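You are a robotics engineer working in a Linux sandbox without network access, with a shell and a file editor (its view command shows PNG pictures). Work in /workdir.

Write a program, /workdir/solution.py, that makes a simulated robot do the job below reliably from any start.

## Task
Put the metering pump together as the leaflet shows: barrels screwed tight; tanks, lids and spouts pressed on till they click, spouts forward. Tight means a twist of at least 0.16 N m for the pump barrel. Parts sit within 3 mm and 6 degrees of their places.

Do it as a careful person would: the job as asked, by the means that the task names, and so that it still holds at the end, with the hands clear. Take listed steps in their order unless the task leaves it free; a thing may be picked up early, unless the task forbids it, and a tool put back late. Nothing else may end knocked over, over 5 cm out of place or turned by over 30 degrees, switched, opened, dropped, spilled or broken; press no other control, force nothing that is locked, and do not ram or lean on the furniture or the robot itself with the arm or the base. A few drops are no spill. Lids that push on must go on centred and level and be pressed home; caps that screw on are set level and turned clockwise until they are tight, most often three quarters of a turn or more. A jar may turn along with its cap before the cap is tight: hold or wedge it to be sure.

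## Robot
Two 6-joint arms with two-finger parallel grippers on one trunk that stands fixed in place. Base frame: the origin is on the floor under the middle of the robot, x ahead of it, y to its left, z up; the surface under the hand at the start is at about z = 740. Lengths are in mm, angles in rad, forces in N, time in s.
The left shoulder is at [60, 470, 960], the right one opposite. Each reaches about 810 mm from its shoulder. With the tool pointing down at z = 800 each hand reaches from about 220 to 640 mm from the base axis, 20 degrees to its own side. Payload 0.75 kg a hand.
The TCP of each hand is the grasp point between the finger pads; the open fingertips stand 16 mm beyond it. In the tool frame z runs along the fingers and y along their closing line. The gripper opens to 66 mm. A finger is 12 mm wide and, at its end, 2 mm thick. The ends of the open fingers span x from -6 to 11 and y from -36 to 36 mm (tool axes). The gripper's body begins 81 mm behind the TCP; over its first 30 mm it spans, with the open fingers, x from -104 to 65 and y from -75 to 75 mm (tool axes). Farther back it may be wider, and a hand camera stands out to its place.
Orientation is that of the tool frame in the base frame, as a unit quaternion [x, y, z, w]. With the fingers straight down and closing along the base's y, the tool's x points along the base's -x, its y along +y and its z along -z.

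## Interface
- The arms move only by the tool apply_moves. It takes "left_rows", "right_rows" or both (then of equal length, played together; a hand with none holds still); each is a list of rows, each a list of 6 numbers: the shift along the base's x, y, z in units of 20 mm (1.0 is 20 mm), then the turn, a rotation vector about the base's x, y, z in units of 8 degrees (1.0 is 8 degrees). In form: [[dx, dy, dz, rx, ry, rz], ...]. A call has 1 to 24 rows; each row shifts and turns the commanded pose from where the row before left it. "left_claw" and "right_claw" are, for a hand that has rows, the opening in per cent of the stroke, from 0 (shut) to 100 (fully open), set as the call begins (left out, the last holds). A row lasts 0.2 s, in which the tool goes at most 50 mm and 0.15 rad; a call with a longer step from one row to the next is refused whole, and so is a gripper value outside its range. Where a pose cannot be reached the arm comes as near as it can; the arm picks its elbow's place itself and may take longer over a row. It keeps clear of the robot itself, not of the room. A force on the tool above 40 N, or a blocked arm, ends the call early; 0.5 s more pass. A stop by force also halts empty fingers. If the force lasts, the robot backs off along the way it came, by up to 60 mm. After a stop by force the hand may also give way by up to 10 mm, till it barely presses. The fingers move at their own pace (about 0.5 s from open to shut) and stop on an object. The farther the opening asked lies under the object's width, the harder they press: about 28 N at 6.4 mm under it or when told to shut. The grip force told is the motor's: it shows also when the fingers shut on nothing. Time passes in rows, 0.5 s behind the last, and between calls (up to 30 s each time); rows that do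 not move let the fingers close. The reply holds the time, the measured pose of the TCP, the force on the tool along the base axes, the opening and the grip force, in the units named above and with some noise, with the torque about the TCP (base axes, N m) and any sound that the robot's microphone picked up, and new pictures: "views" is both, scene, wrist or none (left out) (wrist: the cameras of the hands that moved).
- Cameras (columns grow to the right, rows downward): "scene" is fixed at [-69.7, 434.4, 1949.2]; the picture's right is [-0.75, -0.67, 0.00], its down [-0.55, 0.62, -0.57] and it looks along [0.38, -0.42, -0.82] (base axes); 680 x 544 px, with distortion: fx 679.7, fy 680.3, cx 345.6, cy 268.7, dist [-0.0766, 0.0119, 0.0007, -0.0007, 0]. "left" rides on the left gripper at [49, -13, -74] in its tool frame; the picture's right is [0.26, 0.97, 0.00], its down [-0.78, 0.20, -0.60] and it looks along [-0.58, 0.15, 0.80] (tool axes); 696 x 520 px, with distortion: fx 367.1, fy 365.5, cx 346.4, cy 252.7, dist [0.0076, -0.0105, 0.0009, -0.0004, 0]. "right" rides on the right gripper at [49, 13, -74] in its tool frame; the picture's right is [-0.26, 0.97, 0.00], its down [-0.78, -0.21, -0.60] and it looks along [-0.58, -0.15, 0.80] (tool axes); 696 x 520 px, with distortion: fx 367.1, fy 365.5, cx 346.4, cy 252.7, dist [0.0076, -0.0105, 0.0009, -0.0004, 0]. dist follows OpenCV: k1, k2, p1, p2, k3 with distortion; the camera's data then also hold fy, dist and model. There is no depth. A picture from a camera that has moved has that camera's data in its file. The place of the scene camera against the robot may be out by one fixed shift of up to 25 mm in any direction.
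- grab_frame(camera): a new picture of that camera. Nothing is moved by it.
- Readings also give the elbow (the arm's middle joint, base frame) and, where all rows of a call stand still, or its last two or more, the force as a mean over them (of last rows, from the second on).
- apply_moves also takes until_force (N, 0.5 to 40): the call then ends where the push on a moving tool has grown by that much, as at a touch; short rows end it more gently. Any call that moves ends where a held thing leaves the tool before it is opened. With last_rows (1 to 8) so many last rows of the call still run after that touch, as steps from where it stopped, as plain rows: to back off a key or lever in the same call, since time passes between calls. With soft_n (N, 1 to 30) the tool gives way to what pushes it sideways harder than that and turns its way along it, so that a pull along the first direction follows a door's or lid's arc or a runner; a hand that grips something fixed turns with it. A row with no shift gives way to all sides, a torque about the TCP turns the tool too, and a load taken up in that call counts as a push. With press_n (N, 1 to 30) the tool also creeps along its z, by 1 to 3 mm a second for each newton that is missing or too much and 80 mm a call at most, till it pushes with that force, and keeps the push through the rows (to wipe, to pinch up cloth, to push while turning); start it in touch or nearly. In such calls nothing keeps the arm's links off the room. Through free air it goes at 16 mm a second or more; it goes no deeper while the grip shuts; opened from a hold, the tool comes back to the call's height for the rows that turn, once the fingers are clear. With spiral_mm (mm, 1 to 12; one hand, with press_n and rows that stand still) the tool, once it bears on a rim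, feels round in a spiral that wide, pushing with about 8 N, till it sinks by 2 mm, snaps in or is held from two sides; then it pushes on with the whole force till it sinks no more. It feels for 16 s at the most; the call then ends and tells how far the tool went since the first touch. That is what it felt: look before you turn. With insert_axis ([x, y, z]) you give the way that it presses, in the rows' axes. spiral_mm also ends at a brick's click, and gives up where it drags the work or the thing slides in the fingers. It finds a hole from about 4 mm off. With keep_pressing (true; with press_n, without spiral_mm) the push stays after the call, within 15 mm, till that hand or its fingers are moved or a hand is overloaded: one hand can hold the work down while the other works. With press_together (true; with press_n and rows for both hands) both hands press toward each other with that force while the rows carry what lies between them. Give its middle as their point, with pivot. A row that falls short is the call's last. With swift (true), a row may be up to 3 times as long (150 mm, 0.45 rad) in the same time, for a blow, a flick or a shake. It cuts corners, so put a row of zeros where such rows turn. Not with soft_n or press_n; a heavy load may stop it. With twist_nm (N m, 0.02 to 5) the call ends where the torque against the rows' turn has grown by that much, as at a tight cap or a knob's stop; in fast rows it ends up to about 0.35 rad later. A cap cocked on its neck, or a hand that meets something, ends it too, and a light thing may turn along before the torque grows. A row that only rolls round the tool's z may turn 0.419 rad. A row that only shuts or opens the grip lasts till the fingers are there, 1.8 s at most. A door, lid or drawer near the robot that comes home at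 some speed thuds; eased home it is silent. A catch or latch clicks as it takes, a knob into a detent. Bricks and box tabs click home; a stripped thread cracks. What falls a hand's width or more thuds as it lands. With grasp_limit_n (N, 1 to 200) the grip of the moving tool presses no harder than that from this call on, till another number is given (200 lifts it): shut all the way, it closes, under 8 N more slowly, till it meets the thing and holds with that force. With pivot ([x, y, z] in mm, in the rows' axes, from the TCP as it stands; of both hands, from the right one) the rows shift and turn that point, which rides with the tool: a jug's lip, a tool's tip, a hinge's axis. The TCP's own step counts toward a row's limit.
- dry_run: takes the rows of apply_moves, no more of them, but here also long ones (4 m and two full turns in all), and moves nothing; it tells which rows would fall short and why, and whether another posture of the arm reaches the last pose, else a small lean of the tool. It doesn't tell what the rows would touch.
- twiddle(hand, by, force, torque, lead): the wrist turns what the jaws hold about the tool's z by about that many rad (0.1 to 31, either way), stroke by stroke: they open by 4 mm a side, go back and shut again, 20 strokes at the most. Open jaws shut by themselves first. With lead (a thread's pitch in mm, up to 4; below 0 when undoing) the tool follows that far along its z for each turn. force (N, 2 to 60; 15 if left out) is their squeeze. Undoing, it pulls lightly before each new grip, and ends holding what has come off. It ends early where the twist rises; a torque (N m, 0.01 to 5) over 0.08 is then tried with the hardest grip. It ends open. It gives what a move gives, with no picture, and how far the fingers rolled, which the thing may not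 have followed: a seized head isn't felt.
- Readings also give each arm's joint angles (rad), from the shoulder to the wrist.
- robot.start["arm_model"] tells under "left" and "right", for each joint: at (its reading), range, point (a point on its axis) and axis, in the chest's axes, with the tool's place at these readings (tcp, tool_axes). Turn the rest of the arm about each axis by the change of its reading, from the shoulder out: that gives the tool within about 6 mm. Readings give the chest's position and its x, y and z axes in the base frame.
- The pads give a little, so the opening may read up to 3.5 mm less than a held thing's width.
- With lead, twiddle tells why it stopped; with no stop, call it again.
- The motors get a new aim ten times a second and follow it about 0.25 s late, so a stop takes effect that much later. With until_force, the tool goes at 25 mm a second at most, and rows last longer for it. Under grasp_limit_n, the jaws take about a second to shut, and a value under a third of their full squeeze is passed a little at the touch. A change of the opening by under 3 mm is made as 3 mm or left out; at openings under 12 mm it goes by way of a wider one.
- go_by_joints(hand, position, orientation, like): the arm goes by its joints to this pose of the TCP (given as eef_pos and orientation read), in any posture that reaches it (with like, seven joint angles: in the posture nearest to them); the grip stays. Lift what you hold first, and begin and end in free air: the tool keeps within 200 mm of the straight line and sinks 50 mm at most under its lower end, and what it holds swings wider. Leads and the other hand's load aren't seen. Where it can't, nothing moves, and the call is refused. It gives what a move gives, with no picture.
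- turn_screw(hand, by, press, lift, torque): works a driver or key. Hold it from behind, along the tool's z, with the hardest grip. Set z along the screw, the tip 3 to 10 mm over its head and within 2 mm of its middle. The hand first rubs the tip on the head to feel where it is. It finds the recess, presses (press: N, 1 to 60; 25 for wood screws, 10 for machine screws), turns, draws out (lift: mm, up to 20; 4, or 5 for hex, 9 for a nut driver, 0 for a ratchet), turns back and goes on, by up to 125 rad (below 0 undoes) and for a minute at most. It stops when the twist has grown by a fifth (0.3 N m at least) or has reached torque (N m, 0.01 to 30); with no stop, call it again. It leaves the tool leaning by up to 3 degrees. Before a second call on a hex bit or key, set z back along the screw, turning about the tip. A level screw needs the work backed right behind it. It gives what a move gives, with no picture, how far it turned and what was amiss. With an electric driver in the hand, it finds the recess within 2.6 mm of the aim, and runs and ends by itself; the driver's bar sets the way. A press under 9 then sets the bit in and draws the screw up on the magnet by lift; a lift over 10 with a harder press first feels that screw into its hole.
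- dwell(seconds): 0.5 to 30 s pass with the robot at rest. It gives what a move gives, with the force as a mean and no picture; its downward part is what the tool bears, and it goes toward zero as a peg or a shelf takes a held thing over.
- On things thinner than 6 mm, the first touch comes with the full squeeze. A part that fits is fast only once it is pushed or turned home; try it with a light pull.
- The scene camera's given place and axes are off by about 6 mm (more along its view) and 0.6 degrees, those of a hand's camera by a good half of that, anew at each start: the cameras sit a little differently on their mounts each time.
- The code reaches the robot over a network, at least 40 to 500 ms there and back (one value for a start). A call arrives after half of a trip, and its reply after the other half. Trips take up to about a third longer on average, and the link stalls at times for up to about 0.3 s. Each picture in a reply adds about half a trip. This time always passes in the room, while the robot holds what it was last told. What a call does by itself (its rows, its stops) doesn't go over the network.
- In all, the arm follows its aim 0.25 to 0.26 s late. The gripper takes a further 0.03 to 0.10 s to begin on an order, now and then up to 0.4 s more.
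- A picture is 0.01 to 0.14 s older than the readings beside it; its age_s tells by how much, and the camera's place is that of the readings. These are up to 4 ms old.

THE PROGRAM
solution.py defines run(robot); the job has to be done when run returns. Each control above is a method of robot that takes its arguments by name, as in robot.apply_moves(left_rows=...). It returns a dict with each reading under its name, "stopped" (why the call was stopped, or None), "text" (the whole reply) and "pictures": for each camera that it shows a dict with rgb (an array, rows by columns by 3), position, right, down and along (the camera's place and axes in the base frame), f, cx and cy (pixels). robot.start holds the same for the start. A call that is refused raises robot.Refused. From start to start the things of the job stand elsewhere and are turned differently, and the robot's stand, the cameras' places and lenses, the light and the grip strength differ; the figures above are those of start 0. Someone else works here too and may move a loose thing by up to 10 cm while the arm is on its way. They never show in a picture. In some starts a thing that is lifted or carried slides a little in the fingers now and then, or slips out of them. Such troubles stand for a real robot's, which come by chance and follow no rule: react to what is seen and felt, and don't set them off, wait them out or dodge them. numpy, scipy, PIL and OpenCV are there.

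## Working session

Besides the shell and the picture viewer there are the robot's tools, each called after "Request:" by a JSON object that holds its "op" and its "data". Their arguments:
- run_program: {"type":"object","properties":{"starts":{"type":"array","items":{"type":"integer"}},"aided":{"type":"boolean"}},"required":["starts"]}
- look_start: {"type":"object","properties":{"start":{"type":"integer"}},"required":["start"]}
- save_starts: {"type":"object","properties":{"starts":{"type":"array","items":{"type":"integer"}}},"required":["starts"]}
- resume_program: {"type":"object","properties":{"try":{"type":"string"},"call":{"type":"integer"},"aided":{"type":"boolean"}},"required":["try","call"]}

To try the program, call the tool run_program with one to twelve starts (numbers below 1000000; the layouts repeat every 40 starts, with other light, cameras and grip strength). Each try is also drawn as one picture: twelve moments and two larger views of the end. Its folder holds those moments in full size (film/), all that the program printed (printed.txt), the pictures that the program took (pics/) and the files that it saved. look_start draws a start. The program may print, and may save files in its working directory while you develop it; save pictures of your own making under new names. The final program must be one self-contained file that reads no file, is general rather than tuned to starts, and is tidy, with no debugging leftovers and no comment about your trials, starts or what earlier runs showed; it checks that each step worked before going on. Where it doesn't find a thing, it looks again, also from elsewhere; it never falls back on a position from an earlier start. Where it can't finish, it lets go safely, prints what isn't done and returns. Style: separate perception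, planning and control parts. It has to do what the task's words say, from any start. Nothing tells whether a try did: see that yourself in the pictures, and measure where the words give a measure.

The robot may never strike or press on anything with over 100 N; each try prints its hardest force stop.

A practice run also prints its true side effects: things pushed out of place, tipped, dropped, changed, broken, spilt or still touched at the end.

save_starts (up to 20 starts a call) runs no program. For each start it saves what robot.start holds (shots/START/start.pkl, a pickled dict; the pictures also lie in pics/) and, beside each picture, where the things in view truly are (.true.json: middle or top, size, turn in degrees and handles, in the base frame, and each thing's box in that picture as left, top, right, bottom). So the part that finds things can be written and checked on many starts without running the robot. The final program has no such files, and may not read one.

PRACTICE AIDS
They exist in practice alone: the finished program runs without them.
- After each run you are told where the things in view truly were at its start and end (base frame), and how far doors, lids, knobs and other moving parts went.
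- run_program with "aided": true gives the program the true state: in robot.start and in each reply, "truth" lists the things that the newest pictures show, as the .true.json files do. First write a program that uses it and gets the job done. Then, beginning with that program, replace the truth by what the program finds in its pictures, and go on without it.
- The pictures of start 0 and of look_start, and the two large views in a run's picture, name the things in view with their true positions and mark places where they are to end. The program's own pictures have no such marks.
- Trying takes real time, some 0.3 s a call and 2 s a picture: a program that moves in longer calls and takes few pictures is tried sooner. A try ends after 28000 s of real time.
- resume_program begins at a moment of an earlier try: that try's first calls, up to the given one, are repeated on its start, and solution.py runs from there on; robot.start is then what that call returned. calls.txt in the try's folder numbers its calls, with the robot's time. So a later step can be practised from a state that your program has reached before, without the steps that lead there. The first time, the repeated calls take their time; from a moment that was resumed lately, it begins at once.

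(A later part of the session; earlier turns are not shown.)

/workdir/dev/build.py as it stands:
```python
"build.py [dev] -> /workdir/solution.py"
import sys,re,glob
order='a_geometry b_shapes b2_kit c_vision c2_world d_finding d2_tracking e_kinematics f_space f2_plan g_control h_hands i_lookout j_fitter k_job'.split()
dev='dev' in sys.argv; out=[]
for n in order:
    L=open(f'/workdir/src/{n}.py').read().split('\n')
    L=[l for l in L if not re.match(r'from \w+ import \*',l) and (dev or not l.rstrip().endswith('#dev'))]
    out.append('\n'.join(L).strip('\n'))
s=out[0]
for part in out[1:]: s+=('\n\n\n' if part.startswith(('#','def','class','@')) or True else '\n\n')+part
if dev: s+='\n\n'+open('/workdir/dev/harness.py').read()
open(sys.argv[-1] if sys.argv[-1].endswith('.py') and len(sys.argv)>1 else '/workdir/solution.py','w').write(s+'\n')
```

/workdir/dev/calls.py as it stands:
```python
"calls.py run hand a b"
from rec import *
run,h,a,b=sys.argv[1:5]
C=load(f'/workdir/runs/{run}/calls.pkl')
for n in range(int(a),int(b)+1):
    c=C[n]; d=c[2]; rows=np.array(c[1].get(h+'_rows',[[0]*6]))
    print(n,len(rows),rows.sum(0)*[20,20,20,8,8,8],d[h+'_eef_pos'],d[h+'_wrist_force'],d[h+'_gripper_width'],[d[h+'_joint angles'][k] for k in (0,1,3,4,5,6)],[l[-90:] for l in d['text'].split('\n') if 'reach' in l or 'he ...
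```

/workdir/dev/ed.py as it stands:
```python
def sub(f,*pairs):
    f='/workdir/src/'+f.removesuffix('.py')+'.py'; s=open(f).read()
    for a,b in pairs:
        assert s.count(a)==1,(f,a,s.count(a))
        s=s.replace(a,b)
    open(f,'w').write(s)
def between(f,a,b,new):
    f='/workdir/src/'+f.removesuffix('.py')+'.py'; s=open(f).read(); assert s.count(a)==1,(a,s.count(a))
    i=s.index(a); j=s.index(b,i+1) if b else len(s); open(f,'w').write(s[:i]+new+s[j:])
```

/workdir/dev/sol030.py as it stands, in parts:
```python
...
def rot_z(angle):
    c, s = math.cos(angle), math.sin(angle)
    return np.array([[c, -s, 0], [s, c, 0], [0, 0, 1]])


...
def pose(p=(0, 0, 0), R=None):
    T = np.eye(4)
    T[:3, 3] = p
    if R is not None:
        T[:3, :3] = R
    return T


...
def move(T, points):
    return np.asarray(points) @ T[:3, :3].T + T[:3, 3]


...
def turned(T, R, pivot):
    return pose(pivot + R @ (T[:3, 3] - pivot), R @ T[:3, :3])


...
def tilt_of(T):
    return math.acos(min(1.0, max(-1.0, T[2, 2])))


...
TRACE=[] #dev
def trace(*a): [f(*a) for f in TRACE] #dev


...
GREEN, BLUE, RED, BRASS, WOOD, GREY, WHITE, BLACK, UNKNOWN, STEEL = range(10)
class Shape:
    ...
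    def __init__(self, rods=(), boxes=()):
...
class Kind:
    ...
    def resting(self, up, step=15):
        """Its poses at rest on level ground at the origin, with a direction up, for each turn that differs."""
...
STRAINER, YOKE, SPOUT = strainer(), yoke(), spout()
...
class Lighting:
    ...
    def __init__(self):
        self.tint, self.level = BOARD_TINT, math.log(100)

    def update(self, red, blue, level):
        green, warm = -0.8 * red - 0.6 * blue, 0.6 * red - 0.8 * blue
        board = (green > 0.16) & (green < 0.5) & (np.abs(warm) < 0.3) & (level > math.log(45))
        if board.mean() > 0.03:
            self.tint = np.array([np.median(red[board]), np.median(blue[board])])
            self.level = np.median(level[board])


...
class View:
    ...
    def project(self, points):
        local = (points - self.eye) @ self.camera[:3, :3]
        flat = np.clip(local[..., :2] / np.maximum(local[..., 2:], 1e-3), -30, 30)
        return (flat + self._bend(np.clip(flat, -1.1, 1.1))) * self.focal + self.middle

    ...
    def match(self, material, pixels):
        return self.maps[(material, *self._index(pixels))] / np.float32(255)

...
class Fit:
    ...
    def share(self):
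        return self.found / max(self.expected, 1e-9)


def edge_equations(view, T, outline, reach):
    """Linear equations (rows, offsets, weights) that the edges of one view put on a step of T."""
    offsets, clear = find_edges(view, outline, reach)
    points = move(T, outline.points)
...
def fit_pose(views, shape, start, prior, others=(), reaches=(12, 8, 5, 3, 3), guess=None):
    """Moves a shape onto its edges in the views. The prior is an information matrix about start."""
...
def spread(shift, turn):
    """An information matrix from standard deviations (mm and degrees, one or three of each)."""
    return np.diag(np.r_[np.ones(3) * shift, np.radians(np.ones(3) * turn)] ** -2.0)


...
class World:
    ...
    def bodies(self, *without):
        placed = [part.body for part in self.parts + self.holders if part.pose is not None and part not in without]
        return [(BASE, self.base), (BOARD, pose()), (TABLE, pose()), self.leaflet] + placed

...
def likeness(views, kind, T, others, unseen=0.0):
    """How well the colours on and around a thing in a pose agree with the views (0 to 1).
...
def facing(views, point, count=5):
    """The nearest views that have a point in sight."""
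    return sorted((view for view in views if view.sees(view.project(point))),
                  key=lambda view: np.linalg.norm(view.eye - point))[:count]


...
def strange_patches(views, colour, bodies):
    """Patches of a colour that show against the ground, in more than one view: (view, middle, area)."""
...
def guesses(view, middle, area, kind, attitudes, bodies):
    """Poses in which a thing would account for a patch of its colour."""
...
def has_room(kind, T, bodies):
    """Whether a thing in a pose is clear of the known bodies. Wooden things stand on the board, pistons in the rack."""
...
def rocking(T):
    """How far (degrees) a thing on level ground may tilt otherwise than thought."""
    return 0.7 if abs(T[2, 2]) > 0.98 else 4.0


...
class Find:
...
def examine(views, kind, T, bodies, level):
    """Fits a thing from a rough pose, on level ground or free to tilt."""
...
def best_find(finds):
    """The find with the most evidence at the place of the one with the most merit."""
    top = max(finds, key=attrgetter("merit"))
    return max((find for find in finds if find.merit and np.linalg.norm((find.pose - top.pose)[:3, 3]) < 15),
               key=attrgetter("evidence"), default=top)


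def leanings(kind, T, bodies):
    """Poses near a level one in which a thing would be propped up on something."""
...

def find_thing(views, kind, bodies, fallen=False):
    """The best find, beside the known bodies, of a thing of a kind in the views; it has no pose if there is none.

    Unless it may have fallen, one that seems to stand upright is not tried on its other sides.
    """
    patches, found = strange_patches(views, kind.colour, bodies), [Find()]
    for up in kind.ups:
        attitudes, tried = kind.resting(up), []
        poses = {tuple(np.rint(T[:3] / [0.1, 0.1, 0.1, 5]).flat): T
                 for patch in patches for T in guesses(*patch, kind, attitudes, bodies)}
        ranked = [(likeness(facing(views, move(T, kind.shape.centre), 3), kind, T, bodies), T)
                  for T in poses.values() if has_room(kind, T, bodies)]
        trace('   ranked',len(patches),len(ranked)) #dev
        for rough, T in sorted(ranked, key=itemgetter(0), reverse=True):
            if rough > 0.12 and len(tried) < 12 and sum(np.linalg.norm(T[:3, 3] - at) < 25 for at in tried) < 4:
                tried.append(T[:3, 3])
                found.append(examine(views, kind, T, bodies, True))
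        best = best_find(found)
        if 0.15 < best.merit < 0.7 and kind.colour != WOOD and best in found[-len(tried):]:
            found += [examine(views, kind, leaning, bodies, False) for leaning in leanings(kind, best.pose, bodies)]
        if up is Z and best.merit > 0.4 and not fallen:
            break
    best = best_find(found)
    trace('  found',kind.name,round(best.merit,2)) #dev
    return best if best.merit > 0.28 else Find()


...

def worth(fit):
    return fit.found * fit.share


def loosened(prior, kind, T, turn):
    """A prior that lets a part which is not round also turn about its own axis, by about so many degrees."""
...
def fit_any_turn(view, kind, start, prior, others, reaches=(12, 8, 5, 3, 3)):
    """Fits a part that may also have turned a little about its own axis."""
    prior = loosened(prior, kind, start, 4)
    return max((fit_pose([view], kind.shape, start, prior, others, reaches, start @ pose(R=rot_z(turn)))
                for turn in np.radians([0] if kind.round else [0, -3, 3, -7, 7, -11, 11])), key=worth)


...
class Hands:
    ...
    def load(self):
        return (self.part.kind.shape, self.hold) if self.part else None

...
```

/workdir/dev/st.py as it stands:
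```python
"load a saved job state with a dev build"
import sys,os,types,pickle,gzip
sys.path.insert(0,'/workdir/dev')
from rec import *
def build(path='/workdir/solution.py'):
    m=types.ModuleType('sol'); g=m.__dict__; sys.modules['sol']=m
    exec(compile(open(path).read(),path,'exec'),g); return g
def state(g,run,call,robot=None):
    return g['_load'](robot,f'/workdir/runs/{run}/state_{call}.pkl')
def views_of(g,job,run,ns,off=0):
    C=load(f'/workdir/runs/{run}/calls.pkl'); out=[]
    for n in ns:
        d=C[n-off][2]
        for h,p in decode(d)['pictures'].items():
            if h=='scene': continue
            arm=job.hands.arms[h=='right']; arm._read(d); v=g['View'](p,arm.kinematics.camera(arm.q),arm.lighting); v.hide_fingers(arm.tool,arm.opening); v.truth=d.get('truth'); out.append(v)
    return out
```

View /tmp/m.png

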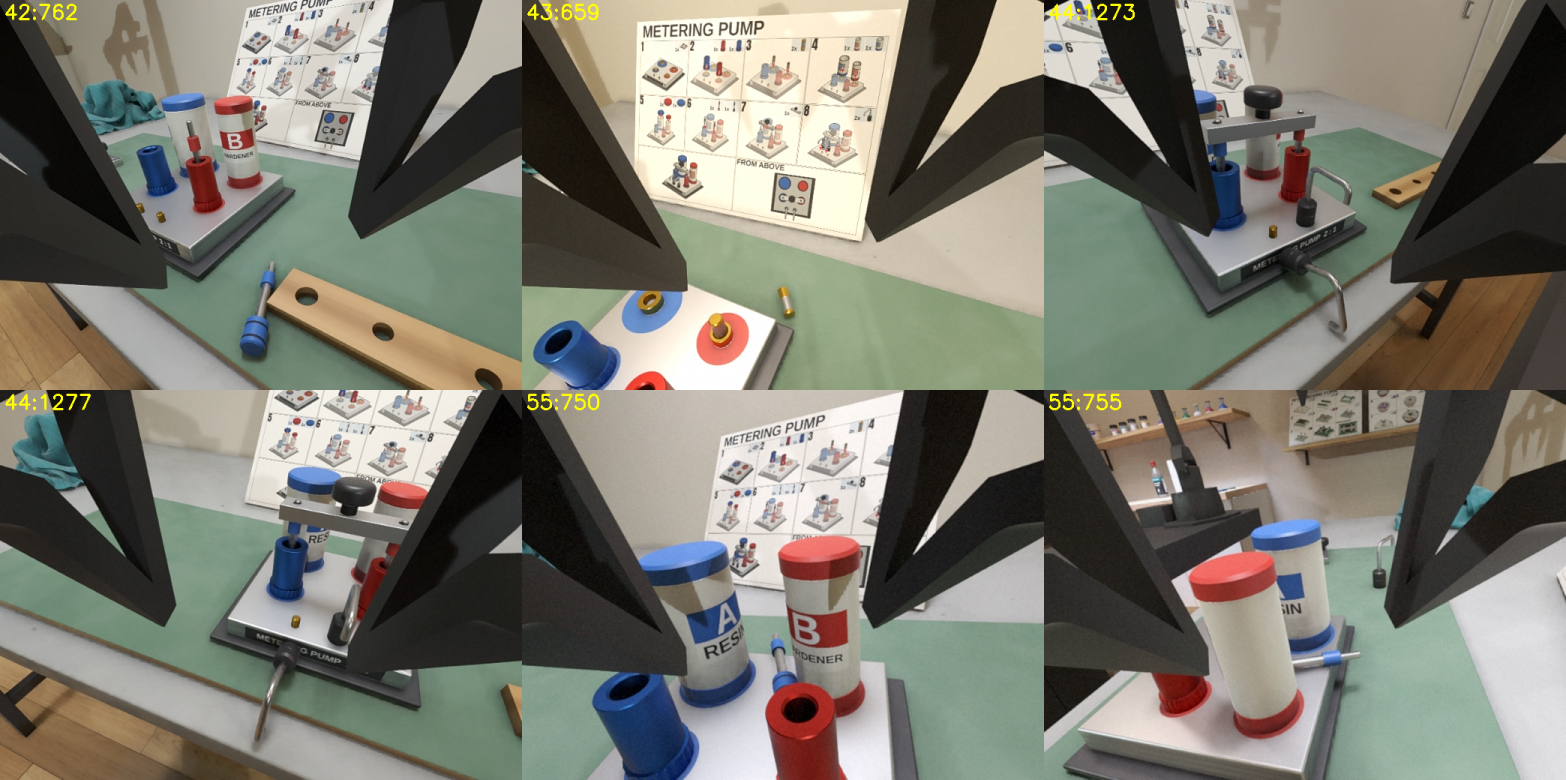

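```bash
cd /workdir; n=$(grep -n "left the tool" runs/030_start41/log.txt | head -1 | cut -d: -f1); sed -n "$((n-12)),$((n+34))p" runs/030_start41/log.txt | grep -vE "t=|settle|lower" | cut -c1-200; grep -nE "TROUBLE" runs/030_start41/log.txt | cut -c1-100 | tail -8;  for r in 023_start17 027_start15; do n=$(grep -n "left the tool" runs/$r/log.txt | head -1 | cut -d: -f1); sed -n "$((n-5)),$((n+6))p" runs/$r/log.txt | grep -E "TRUTH|TROUBLE" | cut -c1-150; done
```

```text
[799]    refit yoke 0.79 0.96 251 True [-0.57  0.05  1.31 -0.03  0.3  -0.16]
[799]    refit spout 0.53 0.66 99 True [ 0.17 -0.06 -0.09  0.11  0.18  0.17]
[799]    refit spout 0.41 0.5 97 True [ 0.37  0.68 -0.08  0.87 -0.21  0.29]
[802]    refit yoke 0.75 0.86 237 True [-1.08  0.61  0.7  -0.21  0.04 -0.25]
[804]    reached [-0.33 -0.22 -0.11 -0.11 -0.11  0.22]
[806]    shut 32.7 34 31.1 [ 0.72 -0.31  0.23 -0.15 -0.24  0.18]
[807]    standing 0.83 148 [-0.05 -0.93  0.06 -0.1  -0.37 -0.15]
[809]       TRUTH yoke [36, 328, 43] foot 22.0 tilt 1 yaw -90
[809]    held 0.8 143 [ 0.15 -0.09 -0.03 -0.35 -0.42 -0.17] | moved 0.8 143 [ 0.25 -0.31 -0.11 -0.36 -0.6  -0.16]
[809]   -->  0 [-18.15   0.17 114.55] 0.5
[809]    aside [29.64 60.38 42.  ]
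[810] TROUBLE the left arm was stopped (stopped in row 14 (left hand): the held thing left the tool; the commanded pose is now the measured one)
[810] TROUBLE the yoke slipped out of the fingers
[813]       TRUTH yoke [60, 243, 20] foot 0.0 tilt 0 yaw -90
[819]   found yoke 0.76
[819] ===== yoke 0 2.9 [('left', 42, 34, [59, 242, -1]), ('left', 42, 34, [-18, 0, 114])]
[821]    refit yoke 0.81 0.95 216 True [0.13 0.29 1.33 0.31 0.23 0.07]
[821]    refit spout 0.0 0.0 0 False [0. 0. 0. 0. 0. 0.]
[821]    refit spout 0.51 0.63 100 True [ 0.96 -0.4  -0.37 -1.54  0.18  1.28]
[824]    refit yoke 0.69 0.75 199 True [-0.48  1.55  0.81  0.38  0.29  0.02]
[826]    reached [ 0.02 -1.03  0.3   0.17 -0.03  0.03]
[828]    shut 32.7 34 31.5 [ 0.77 -1.45  0.28  0.13 -0.31 -0.06]
[829]    standing 0.74 132 [-1.1   0.1   0.49 -0.13  1.85 -0.22]
[831]       TRUTH yoke [58, 243, 40] foot 20.0 tilt 0 yaw -90
[831]    held 0.72 134 [ 0.1   0.13 -0.06  0.18  0.33  0.28] | moved 0.72 133 [ 0.08  0.11 -0.08  0.16  0.49  0.31]
[831]   -->  0 [-18.15   0.17 114.55] 1.3
[831]    aside [45.92 23.26 42.  ]
[832] TROUBLE the left arm was stopped (stopped in row 8 (left hand): the held thing left the tool; the commanded pose is now the measured one)
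[832] TROUBLE the yoke slipped out of the fingers
[835]       TRUTH yoke [57, 242, 20] foot 0.0 tilt 0 yaw -90
[841]   found yoke 0.79
[841] ===== yoke 0 3.3 [('left', -30, 34, [57, 242, -1]), ('left', -30, 34, [-18, 0, 114])]
[843]    refit yoke 0.91 0.96 222 True [-0.29 -0.57  1.18  0.13  0.    0.13]
[843]    refit spout 0.54 0.67 87 True [-0.32  0.1  -0.   -0.16  0.21  0.11]
[843]    refit spout 0.6 0.69 98 True [ 0.07 -0.65  0.21  1.89  0.12 -1.07]
[846]    refit yoke 0.64 0.98 261 True [-0.65 -0.55  0.3   0.23  0.69 -0.07]
[849]    reached [ 0.74 -1.48  0.32 -0.12  0.24  0.09]
[851]    shut 32.7 34 32.1 [ 2.86 -2.23  0.68 -0.13 -0.18  0.31]
[852]    standing 0.97 231 [ 0.14 -0.96  0.34  0.05  0.31  0.37]
[854]       TRUTH yoke [60, 241, 43] foot 23.0 tilt 1 yaw -90
629:[832] TROUBLE the yoke slipped out of the fingers
755:[984] TROUBLE the left arm was stopped (out of reach)
760:[990] TROUBLE the left arm was stopped (out of reach)
765:[996] TROUBLE the left arm was stopped (out of reach)
770:[1002] TROUBLE the left arm was stopped (out of reach)
815:[1078] TROUBLE the spout is no longer where it was
821:[1136] TROUBLE the spout cannot be brought to its place
825:[1152] TROUBLE the spout cannot be brought to its place
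[67]       TRUTH pump barrel [-61, 182, 51] foot 22.0 tilt 0 yaw 34
[68] TROUBLE the right arm was stopped (stopped in row 5 (right hand): the held thing left the tool; the commanded pose is now the measured one)
[68] TROUBLE the blue barrel slipped out of the fingers
[72]       TRUTH pump barrel [-99, 215, 17] foot -1.0 tilt 91 yaw 57
[711] TROUBLE the left arm was stopped (stopped in row 7 (left hand): the held thing left the tool; the commanded pose is now the measured one)
[711] TROUBLE the spout slipped out of the fingers
[714]       TRUTH spout [154, 254, 7] foot -7.0 tilt 90 yaw 120
```

```bash
cd /workdir; sed -n 745,835p runs/030_start41/log.txt | grep -vE "t=|settle|lower|base " | cut -c1-220; cd dev; python calls.py 030_start41 left 982 984
```

```text
[965]     press 12 [-0.51 -0.16  0.55] [ 0.45  0.56 16.1 ] snap
[969]       TRUTH spout [-89, -20, 65] foot 30.0 tilt 0 yaw -90
[976]    spout turn 0.5 0.74 261 4
[976] ===== spout 1 12.6 [('left', 50, 20, [-47, 237, 10]), ('left', 50, 20, [171, 240, 0]), ('left', 35, 20, [171, 240, 0]), ('left', 35, 20, [-67, 20, 29])]
[981]    refit spout 0.43 0.5 110 True [ 0.67 -0.33  0.07  0.58 -0.24 -0.31]
[984] TROUBLE the left arm was stopped (out of reach)
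[984] ===== spout 1 13.3 [('left', 50, 20, [-47, 237, 10]), ('left', 50, 20, [171, 240, 0]), ('left', 35, 20, [171, 240, 0]), ('left', 35, 20, [-67, 20, 29])]
[987]    refit spout 0.49 0.56 112 True [ 0.46 -0.41 -0.1  -0.14 -0.09  0.58]
[990] TROUBLE the left arm was stopped (out of reach)
[990] ===== spout 1 15.4 [('left', 50, 20, [-47, 237, 10]), ('left', 50, 20, [171, 240, 0]), ('left', 35, 20, [171, 240, 0]), ('left', 35, 20, [-67, 20, 29])]
[993]    refit spout 0.49 0.57 112 True [ 0.41 -0.22 -0.09 -0.09 -0.11  0.37]
[996] TROUBLE the left arm was stopped (out of reach)
[996] ===== spout 1 18.9 [('left', 50, 20, [-47, 237, 10]), ('left', 50, 20, [171, 240, 0]), ('left', 35, 20, [171, 240, 0]), ('left', 35, 20, [-67, 20, 29])]
[999]    refit spout 0.46 0.54 111 True [ 0.38 -0.26 -0.22 -0.69 -0.01  1.01]
[1002] TROUBLE the left arm was stopped (out of reach)
[1002] ===== spout 1 21.7 [('left', 75, 20, [-47, 237, 10]), ('left', 75, 20, [-30, 240, 12]), ('left', 50, 20, [-30, 240, 12]), ('left', 50, 20, [171, 240, 0]), ('left', 35, 20, [171, 240, 0]), ('left', 35, 20, [-67, 20
[1005]    refit spout 0.45 0.51 113 True [ 0.37 -0.44  0.03  0.32 -0.16  0.03]
[1008]    refit spout 0.56 0.66 102 False [ 0.98 -0.86 -0.24  0.63  0.21  0.46]
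[1011]    reached [-1.2   0.64  0.32  0.23  0.24  0.03]
[1013]    shut 18.6 20 32.2 [-0.89  0.92  0.11  0.22  0.12  0.18]
[1014]    standing 0.49 38 [-1.21  0.29  0.06 -0.71 -0.32 -1.25]
[1016]       TRUTH spout [-71, 267, 32] foot 17.0 tilt 90 yaw -108
[1016]    held 0.51 39 [ 0.08 -0.02  0.46  0.52  1.33  0.01] | moved 0.58 55 [  0.65  -0.3   -1.12 -10.83   9.27  -0.14]
[1018]       TRUTH spout [-71, 267, 51] foot 37.0 tilt 90 yaw -108
[1018]    held 0.52 41 [-0.08 -0.04 -0.08  0.03 -0.11 -0.13] | moved 0.52 42 [-0.41  0.06 -1.09  8.08 -3.56  0.44]
[1018]   -->  None [-30.67 240.74  12.75] 20.3
[1020]       TRUTH spout [-70, 247, 41] foot 26.0 tilt 93 yaw -27
[1020]    held 0.65 52 [-0.02 -0.06 -0.1  -0.4   0.62  1.02] | moved 0.66 65 [  0.73   0.39  -1.6  -15.87  -2.29   0.35]
[1033]       TRUTH spout [-68, 243, 7] foot -7.0 tilt 90 yaw -65
[1039]   found spout 0.42
[1047]   found spout 0.37
[1047] ===== spout 1 10.9 [('left', 50, 20, [-28, 238, 10]), ('left', 50, 20, [171, 240, 0]), ('left', 35, 20, [171, 240, 0]), ('left', 35, 20, [-67, 20, 29])]
[1052]    refit spout 0.53 0.62 109 False [ 0.59 -1.01 -0.33  0.04 -0.22 -0.38]
[1055]    reached [-0.12  0.38 -1.62  0.1  -0.1   0.06]
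[1057]    shut 18.6 20 31.9 [ 0.2   0.5  -1.7   0.19 -0.25 -0.08]
[1058]    standing 0.63 57 [0.27 0.13 0.38 0.31 0.92 0.01]
[1060]       TRUTH spout [-67, 244, 30] foot 16.0 tilt 90 yaw -64
[1060]    held 0.54 49 [ 0.18 -0.02 -0.53 -0.46  1.03 -0.05] | moved 0.64 59 [ 0.83  0.28 -1.94 -8.17 -2.7  -0.63]
[1062]       TRUTH spout [-67, 245, 48] foot 33.0 tilt 90 yaw -63; spout [-89, -20, 65] foot 30.0 tilt 0 yaw -90
[1062]    held 0.6 55 [ 0.09 -0.08 -0.38 -0.51  1.09 -0.42] | moved 0.61 56 [ 0.21 -0.05 -0.81 -5.05 -0.12 -0.61]
[1062]   -->  None [171. 240.   0.] 8.9
[1065]       TRUTH spout [152, 226, 68] foot 32.0 tilt 5 yaw -58
[1065]    held 0.5 46 [ 0.09  0.13  0.24  0.49 -0.38 -0.03] | moved 0.52 48 [ 0.11  0.1   0.38 -0.55 -0.85 -1.14]
[1074] ===== spout 1 1.9 [('left', 35, 20, [172, 239, 0]), ('left', 35, 20, [-67, 20, 29])]
[1078]       TRUTH spout [131, 250, 7] foot -7.0 tilt 90 yaw -115
[1078]    refit spout 0.02 0.05 73 True [-2.97  5.47 -0.01 -0.3  -0.17 -2.25]
[1078] TROUBLE the spout is no longer where it was
[1086]   found spout 0.41
[1094]   found spout 0.22
[1127]   found spout 0.43
[1136]   found spout 0.4
[1136] TROUBLE the spout cannot be brought to its place
[1144]   found spout 0.45
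[1152]   found spout 0.37
[1152] TROUBLE the spout cannot be brought to its place
[1160]   found spout 0.45
[1168]   found spout 0.25
[1201]   found spout 0.43
[1211]   found spout 0.37
[1211] ===== spout 1 16.4 [('left', 60, 20, [170, 254, 9]), ('left', 60, 20, [-69, 144, 0]), ('left', 35, 20, [-69, 144, 0]), ('left', 35, 20, [-67, 20, 29])]
[1217]    refit spout 0.49 0.63 116 True [ 0.62 -0.26 -0.25  0.92  1.58  2.76]
[1220]    reached [ 0.92 -0.96  0.31 -0.19  0.   -0.24]
[1222]    shut 18.9 20 31.8 [ 1.83 -1.1   0.54 -0.25 -0.18 -0.18]
982 2 [0. 0. 0. 0. 0. 0.] [403.8, 186.8, 915.6] [7.0, -4.8, 2.7] 28.9 [0.637, 0.421, 1.477, 0.12, 1.328, -2.267] []
983 21 [-73.47 -31.07 -75.76  14.6  -47.01 -36.32] [334.1, 150.9, 844.5] [0.0, -2.6, 3.2] 28.9 [1.122, 0.293, 2.196, -1.34, 0.59, -1.215] []
984 4 [ -2.93   1.27 -40.94  -0.1    0.64  -0.28] [334.0, 151.5, 829.7] [0.5, -2.3, 3.4] 28.9 [1.122, 0.337, 2.201, -1.412, 0.585, -1.127] [" arm can: row 2 (row 2: the arm would meet the robot's body; short by 11.0 mm and 0.0 rad)"]
```

```bash
cd /workdir/dev; cat t_drop.py; echo ------; cat t_survey.py; echo -----; cat fake.py
```

```text
"random dropped poses: can they be planned?"
from t_plan import *
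rng=np.random.default_rng(int(sys.argv[1])); names=sys.argv[2].split(',')
for rep in range(int(sys.argv[3])):
  for name in names:
    k=int(rng.integers(40)); B,T=layout(k); arms=[FakeArm(h,B) for h in('left','right')]; W=true_world(T); kind=KINDS[name.replace('_',' ')]
    while True:
        steps=W.open_steps(); step=sorted(steps[0],key=lambda t:t[1]*(1 if t[0] is SPOUT or B[1]>=0 else -1)); kd,side=step[0]
        p=[p for p in W.parts if p.kind is kd and not p.mounted][0]
        if kd is kind and not(len(step)>1 and step[1][0] is kind and rng.random()<0.5): break
        p.pose=W.seat(kd,side); p.side=side
    p.pose=None; sp=Space(W.bodies()[:1]+W.bodies()[3:]); up=kind.ups[rng.integers(1,len(kind.ups))]
    while True:
        R=kind.resting(up); xy=np.array([rng.uniform(-125,190),rng.uniform(100,380)*(1 if kind in(SPOUT,YOKE) or kind.colour==BLUE else -1)]); P=shifted(R[rng.integers(len(R))],[*xy,0])
        if sp.part_clearance(kind.shape,P)>3: break
    p.pose=P; t0=time.time(); seat=seat_station(W,p,side); way=plan_way(arms,W,p,seat); room=None
    if not way: room=plan_room(arms,W,p,seat)
    print(name,side,k,B[:2].astype(int),np.round(up,1),xy.astype(int),'>'.join(f"{a.arm.hand[0]}{np.degrees(np.arctan2(-a.grasp.tool[2,0],-a.grasp.tool[2,2])):.0f}" for a in way.visits[::2])+f' {way.cost:.0f}' if way else 'room' if room else 'FAIL',f'{time.time()-t0:.0f}s',flush=True)
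------
import sys,time,glob; sys.path.insert(0,'/workdir/dev')
from st import *
g=build(); globals().update({k:v for k,v in g.items() if k[0]!='_' and k not in('run','load')})
for run in sys.argv[1:]:
    st=min(int(f.split('_')[-1][:-4]) for f in glob.glob(f'/workdir/runs/{run}/state_*')); job=state(g,run,st); vs=views_of(g,job,run,range(4,st+1)); W=job.world
    B=pickle.load(open(f'/workdir/runs/{run}/B.pkl','rb')); tr=[t for v in vs for t in v.truth or []]
    old={p:p.pose for p in W.parts+W.holders}
    for p in old: p.pose=None
    print('==',run,len(vs),end=' '); t0=time.time()
    for p in sorted(old,key=lambda p:SEARCH_ORDER.index(p.kind.family)):
        f=find_thing(vs,p.kind,W.bodies()); p.pose=f.pose
        if f.pose is None: print(p.kind.family[:4],'NONE',end='; '); continue
        d=min(np.linalg.norm(np.array(t['centre'])-B-p.centre) for t in tr) if p.kind.colour!=WOOD else 0
        print(p.kind.family[:4],f'{f.merit:.2f}',f'{d:.0f}'+(f' t{np.degrees(tilt_of(f.pose)):.0f}' if tilt_of(f.pose)>0.05 else ''),end='; ')
    print(f'{time.time()-t0:.0f}s',flush=True)
-----
"dev: layouts from truth for offline planning"
from rec import *
from layouts import layout
from g_control import *
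KINDS={k.name:k for s in LEAFLET_STEPS for k in s}
def kind_of(t):
    n,s=t['name'],t.get('size',[0])[0]
    return KINDS.get({'pump barrel':'blue barrel' if s>35 else 'red barrel','tank lid':'blue lid' if s>50 else 'red lid','piston':'blue piston' if s>15 else 'red piston'}.get(n,n))
def true_pose(t):
    k=kind_of(t); c=np.array(t['c'],float); yaw=np.radians(t['yaw']); tilt=np.radians(t['tilt'])
    if k is SPOUT and tilt<0.3: R=rot_z(yaw+np.pi/2); return pose(np.r_[c[:2],t['foot_top_z'][0]-750]+R[:,0]*21,R)
    if k is YOKE and tilt<0.3: return pose(np.r_[c[:2],t['foot_top_z'][0]-750],rot_z(yaw+np.pi/2))
    if tilt<0.05: return pose(np.r_[c[:2],t['foot_top_z'][0]-750])
    R=rot_z(0)@rot_y(tilt); return pose(c-R[:,2]*t['size'][2]/2,R)
RACKS=Shape(boxes=[((-87,-405,0),(-43,-175,12),WOOD)])
class FakeArm:
    def __init__(s,h,B): s.hand=h; s.failed=[]; s.kinematics=Kinematics(pose(np.array([60,470 if h=='left' else -470,960.])-B),pose()); o=rot_z(0.3 if h=='left' else -0.3); s.parked=arm_joints(pose(o@[330,0,130],o@DOWN))
```

```bash
cd /workdir/dev; cat > t_fallen.py <<'E'
"find_thing on the views that followed each loss of a part"
import sys,time,glob,re; sys.path.insert(0,'/workdir/dev')
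from st import *
import st
g=build(os.environ.get('SOL','/workdir/solution.py')); globals().update({k:v for k,v in g.items() if k[0]!='_' and k not in('run','load')})
NAME={'barrel':'pump barrel','lid':'tank lid','piston':'piston'}
fam=sys.argv[1].split(','); verbose=os.environ.get('V')
if verbose: TRACE.append(lambda *a: print(*a))
for run in sys.argv[2:]:
    run,_,only=run.partition(':')
    C=load(f'/workdir/runs/{run}/calls.pkl'); st.load=lambda p:C; B=pickle.load(open(f'/workdir/runs/{run}/B.pkl','rb'))
    states=sorted(int(f.split('_')[-1][:-4]) for f in glob.glob(f'/workdir/runs/{run}/state_*')); seen={}
    F=[(int(m[1]),m[2],float(m[3])) for l in open(f'/workdir/runs/{run}/log.txt') if (m:=re.match(r'\[(\d+)\]\s+found (.*) ([\d.]+)$',l))]
    for n,name,old in F:
        if n<=states[0] or name.split()[-1] not in fam or (only and str(n) not in only.split(',')): continue
        s=max(x for x in states if x<n); a=max([s]+[m for m,_,_ in F if m<n])
        job=state(g,run,s); vs=views_of(g,job,run,range(a+1,n+1))
        if not 2<len(vs)<6: continue
        parts=[p for p in job.world.parts if p.kind.name==name and p.pose is None]
        if not parts: continue
        p=parts[0]; tr=[t for v in vs for t in v.truth or [] if t['name']==NAME.get(p.kind.family,name)]
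        others=[q.centre for q in job.world.parts if q.pose is not None]
        tr=[t for t in tr if min(np.linalg.norm(np.array(t['centre'])-B-o) for o in others)>12]
        if not tr: continue
        c=np.array(tr[0]['centre'])-B; key=tuple(c//4); seen[key]=seen.get(key,0)+1
        if seen[key]>3 and not only: continue
        t0=time.time(); f=find_thing(vs,p.kind,job.world.bodies(),True); p.pose=f.pose
        print(run,n,name,c.astype(int),'tilt',tr[0]['tilt'],'old',old,'|','NONE' if f.pose is None else f'{f.merit:.2f} err {np.linalg.norm(c-p.centre):.0f} tilt {np.degrees(tilt_of(f.pose)):.0f}',f'{time.time()-t0:.0f}s',flush=True)
E
python - <<'E'
from ed import *
sub('d_finding',
('''def find_thing(views''','''def turnings(views, kind, T, bodies):
    """Poses in which a thing's edges fit best when it is turned about the upright through its knob or socket."""
    pivot = move(T, Z * kind.grips[0][0])
    fits = [fit_pose(facing(views, pivot, 3), kind.shape, turned(T, rot_z(angle), pivot),
                     spread([2, 2, 1], [rocking(T), rocking(T), 6]), bodies, (8, 4))
            for angle in np.radians(np.arange(12, 360, 12))]
    return [fit.pose for fit in sorted(fits, key=attrgetter("worth"), reverse=True)[:3]]


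def find_thing(views'''))
between('d_finding','    patches, found = strange_patches',"    best = best_find(found)\n    trace('  found'",'''    patches, found = strange_patches(views, kind.colour, bodies), [Find()]
    for up in kind.ups:
        attitudes, tried, finds = kind.resting(up), [], [Find()]
        poses = {tuple(np.rint(T[:3] / [0.1, 0.1, 0.1, 5]).flat): T
                 for patch in patches for T in guesses(*patch, kind, attitudes, bodies)}
        ranked = [(likeness(facing(views, move(T, kind.shape.centre), 3), kind, T, bodies), T)
                  for T in poses.values() if has_room(kind, T, bodies)]
        trace('   ranked',len(patches),len(ranked)) #dev
        for rough, T in sorted(ranked, key=itemgetter(0), reverse=True):
            if rough > 0.12 and len(tried) < 12 and sum(np.linalg.norm(T[:3, 3] - at) < 25 for at in tried) < 4:
                tried.append(T[:3, 3])
                finds.append(examine(views, kind, T, bodies, True))
        if kind.colour == BLACK and (best := best_find(finds)).merit > 0.1:
            finds += [examine(views, kind, T, bodies, True) for T in turnings(views, kind, best.pose, bodies)]
        found += finds
        best = best_find(found)
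        if 0.15 < best.merit < 0.7 and kind.colour != WOOD and best in finds:
            found += [examine(views, kind, leaning, bodies, False) for leaning in leanings(kind, best.pose, bodies)]
        if up is Z and best.merit > 0.4 and not fallen:
            break
''')
sub('c_vision',('''        return self.found / max(self.expected, 1e-9)
''','''        return self.found / max(self.expected, 1e-9)


def worth(fit):
    return fit.found * fit.share
'''))
sub('d_finding',('key=attrgetter("worth")','key=worth'))
sub('d2_tracking',('''def worth(fit):
    return fit.found * fit.share


''',''))
E
cd ..; rm dev/sabotage.txt; python dev/build.py dev; cd dev; (OMP_NUM_THREADS=1 SOL=/workdir/dev/sol030.py timeout 550 python -u t_fallen.py spout 030_start41 030_start44 030_start47 030_start48 > /tmp/old.txt 2>&1 &) ; OMP_NUM_THREADS=1 timeout 550 python -u t_fallen.py spout 030_start41 030_start44 030_start47 030_start48 > /tmp/new.txt 2>&1; paste <(cut -c5- /tmp/old.txt) <(cut -d'|' -f2 /tmp/new.txt)
```

```text
start41 789 spout [-73 268   7] tilt 90 old 0.4 | 0.40 err 1 tilt 91 4s	 0.40 err 1 tilt 91 5s
start41 797 spout [-73 268   7] tilt 90 old 0.4 | 0.42 err 2 tilt 91 3s	 0.43 err 2 tilt 90 4s
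start41 1039 spout [-68 243   7] tilt 90 old 0.42 | 0.42 err 2 tilt 93 4s	 0.42 err 2 tilt 93 5s
start41 1047 spout [-68 243   7] tilt 90 old 0.37 | 0.37 err 2 tilt 93 3s	 0.37 err 2 tilt 93 4s
start41 1086 spout [131 250   7] tilt 90 old 0.41 | 0.41 err 2 tilt 90 3s	 0.41 err 2 tilt 90 5s
start41 1094 spout [131 250   7] tilt 90 old 0.22 | NONE 4s	 0.37 err 2 tilt 93 5s
start41 1136 spout [131 250   7] tilt 90 old 0.4 | NONE 4s	 0.39 err 3 tilt 92 5s
start44 1199 spout [-129   19   12] tilt 67 old 0.06 | NONE 2s	 NONE 2s
start44 1277 spout [-129   19   12] tilt 67 old 0.22 | NONE 3s	 NONE 3s
start44 1286 spout [-129   19   12] tilt 67 old 0.07 | NONE 3s	 NONE 3s
start47 1267 spout [195 274   2] tilt 87 old 0.23 | NONE 4s	 NONE 5s
start47 1311 spout [195 274   2] tilt 87 old 0.24 | NONE 4s	 NONE 5s
start47 1354 spout [195 274   2] tilt 87 old 0.35 | 0.35 err 4 tilt 92 4s	 0.35 err 3 tilt 92 6s
start48 1110 spout [ 73 236   7] tilt 90 old 0.49 | 0.49 err 2 tilt 94 3s	 0.49 err 2 tilt 94 4s
start48 1118 spout [ 73 236   7] tilt 90 old 0.52 | 0.52 err 2 tilt 91 4s	 0.53 err 2 tilt 90 5s
start48 1126 spout [ 73 236   7] tilt 90 old 0.49 | 0.49 err 1 tilt 90 4s	 0.55 err 1 tilt 90 4s
start48 1197 spout [  3 245   7] tilt 90 old 0.5 | 0.50 err 1 tilt 93 3s	 0.50 err 1 tilt 93 4s
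start48 1205 spout [  3 245   7] tilt 90 old 0.46 | 0.45 err 1 tilt 91 3s	 0.47 err 1 tilt 90 4s
```

```bash
cd /workdir/dev; cat > vis.py <<'E'
"overlay helper"
import cv2,numpy as np
def overlay(g,V,kind,T,bodies,size=380):
    o=g['visible_outline'](V,kind.shape,T,bodies); c=V.project(g['move'](T,kind.shape.centre)); r=max(np.abs(V.project(g['move'](T,kind.shape.edge_points))-c).max()*1.25,30); s=size/2/r
    M=np.array([[s,0,size/2-s*c[0]],[0,s,size/2-s*c[1]]]); im=cv2.warpAffine(np.ascontiguousarray((255*(V.rgb[:,:,::-1]/255)**0.8).astype(np.uint8)),M,(size,size),flags=cv2.INTER_CUBIC)
    if len(o.points):
        off,cl=g['find_edges'](V,o,3)
        for p,f,k in zip(o.pixels,off,cl):
            col=(0,255,255) if abs(f)<1.2 and k>0.4 else (255,128,0) if abs(f)<1.2 and k>0.1 else (0,0,255)
            cv2.circle(im,tuple(np.rint(M@[*p,1]).astype(int).tolist()),1,col,-1)
    return cv2.rotate(im,cv2.ROTATE_180)
E
cat > /tmp/t3.py <<'E'
import sys; sys.path.insert(0,'/workdir/dev')
from st import *
from vis import overlay
g=build(); globals().update({k:v for k,v in g.items() if not k.startswith('__') and k not in('run','load')})
rows=[]
for run,s,a,b in (('030_start41',1078,1087,1094),('030_start47',1346,1347,1354),('030_start44',1190,1270,1277)):
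    job=state(g,run,s); vs=views_of(g,job,run,range(a,b+1)); bodies=job.world.bodies()
    g['Find'].__init__.__defaults__
    keep=[]; ex=g['examine']
    def spy(*a): f=ex(*a); keep.append(f); return f
    g['examine']=spy; find_thing(vs,SPOUT,bodies,True); g['examine']=ex
    f=best_find(keep); print(f.merit,f.pose[:3,3],likeness(vs,SPOUT,f.pose,bodies))
    ims=[overlay(g,v,SPOUT,f.pose,bodies) for v in vs]; rows.append(np.hstack((ims*2)[:4]))
cv2.imwrite('/tmp/m.png',np.vstack(rows))
E
OMP_NUM_THREADS=1 timeout 500 python -u /tmp/t3.py
```

```text
0.37093039984895176 [171.11 254.75   9.98] 0.7327114172327925
0.354516255327818 [220.19 304.36   0.81] 0.6363832836096519
0.05212947775413972 [-161.55   13.22  -10.1 ] 0.1731723258438663
```

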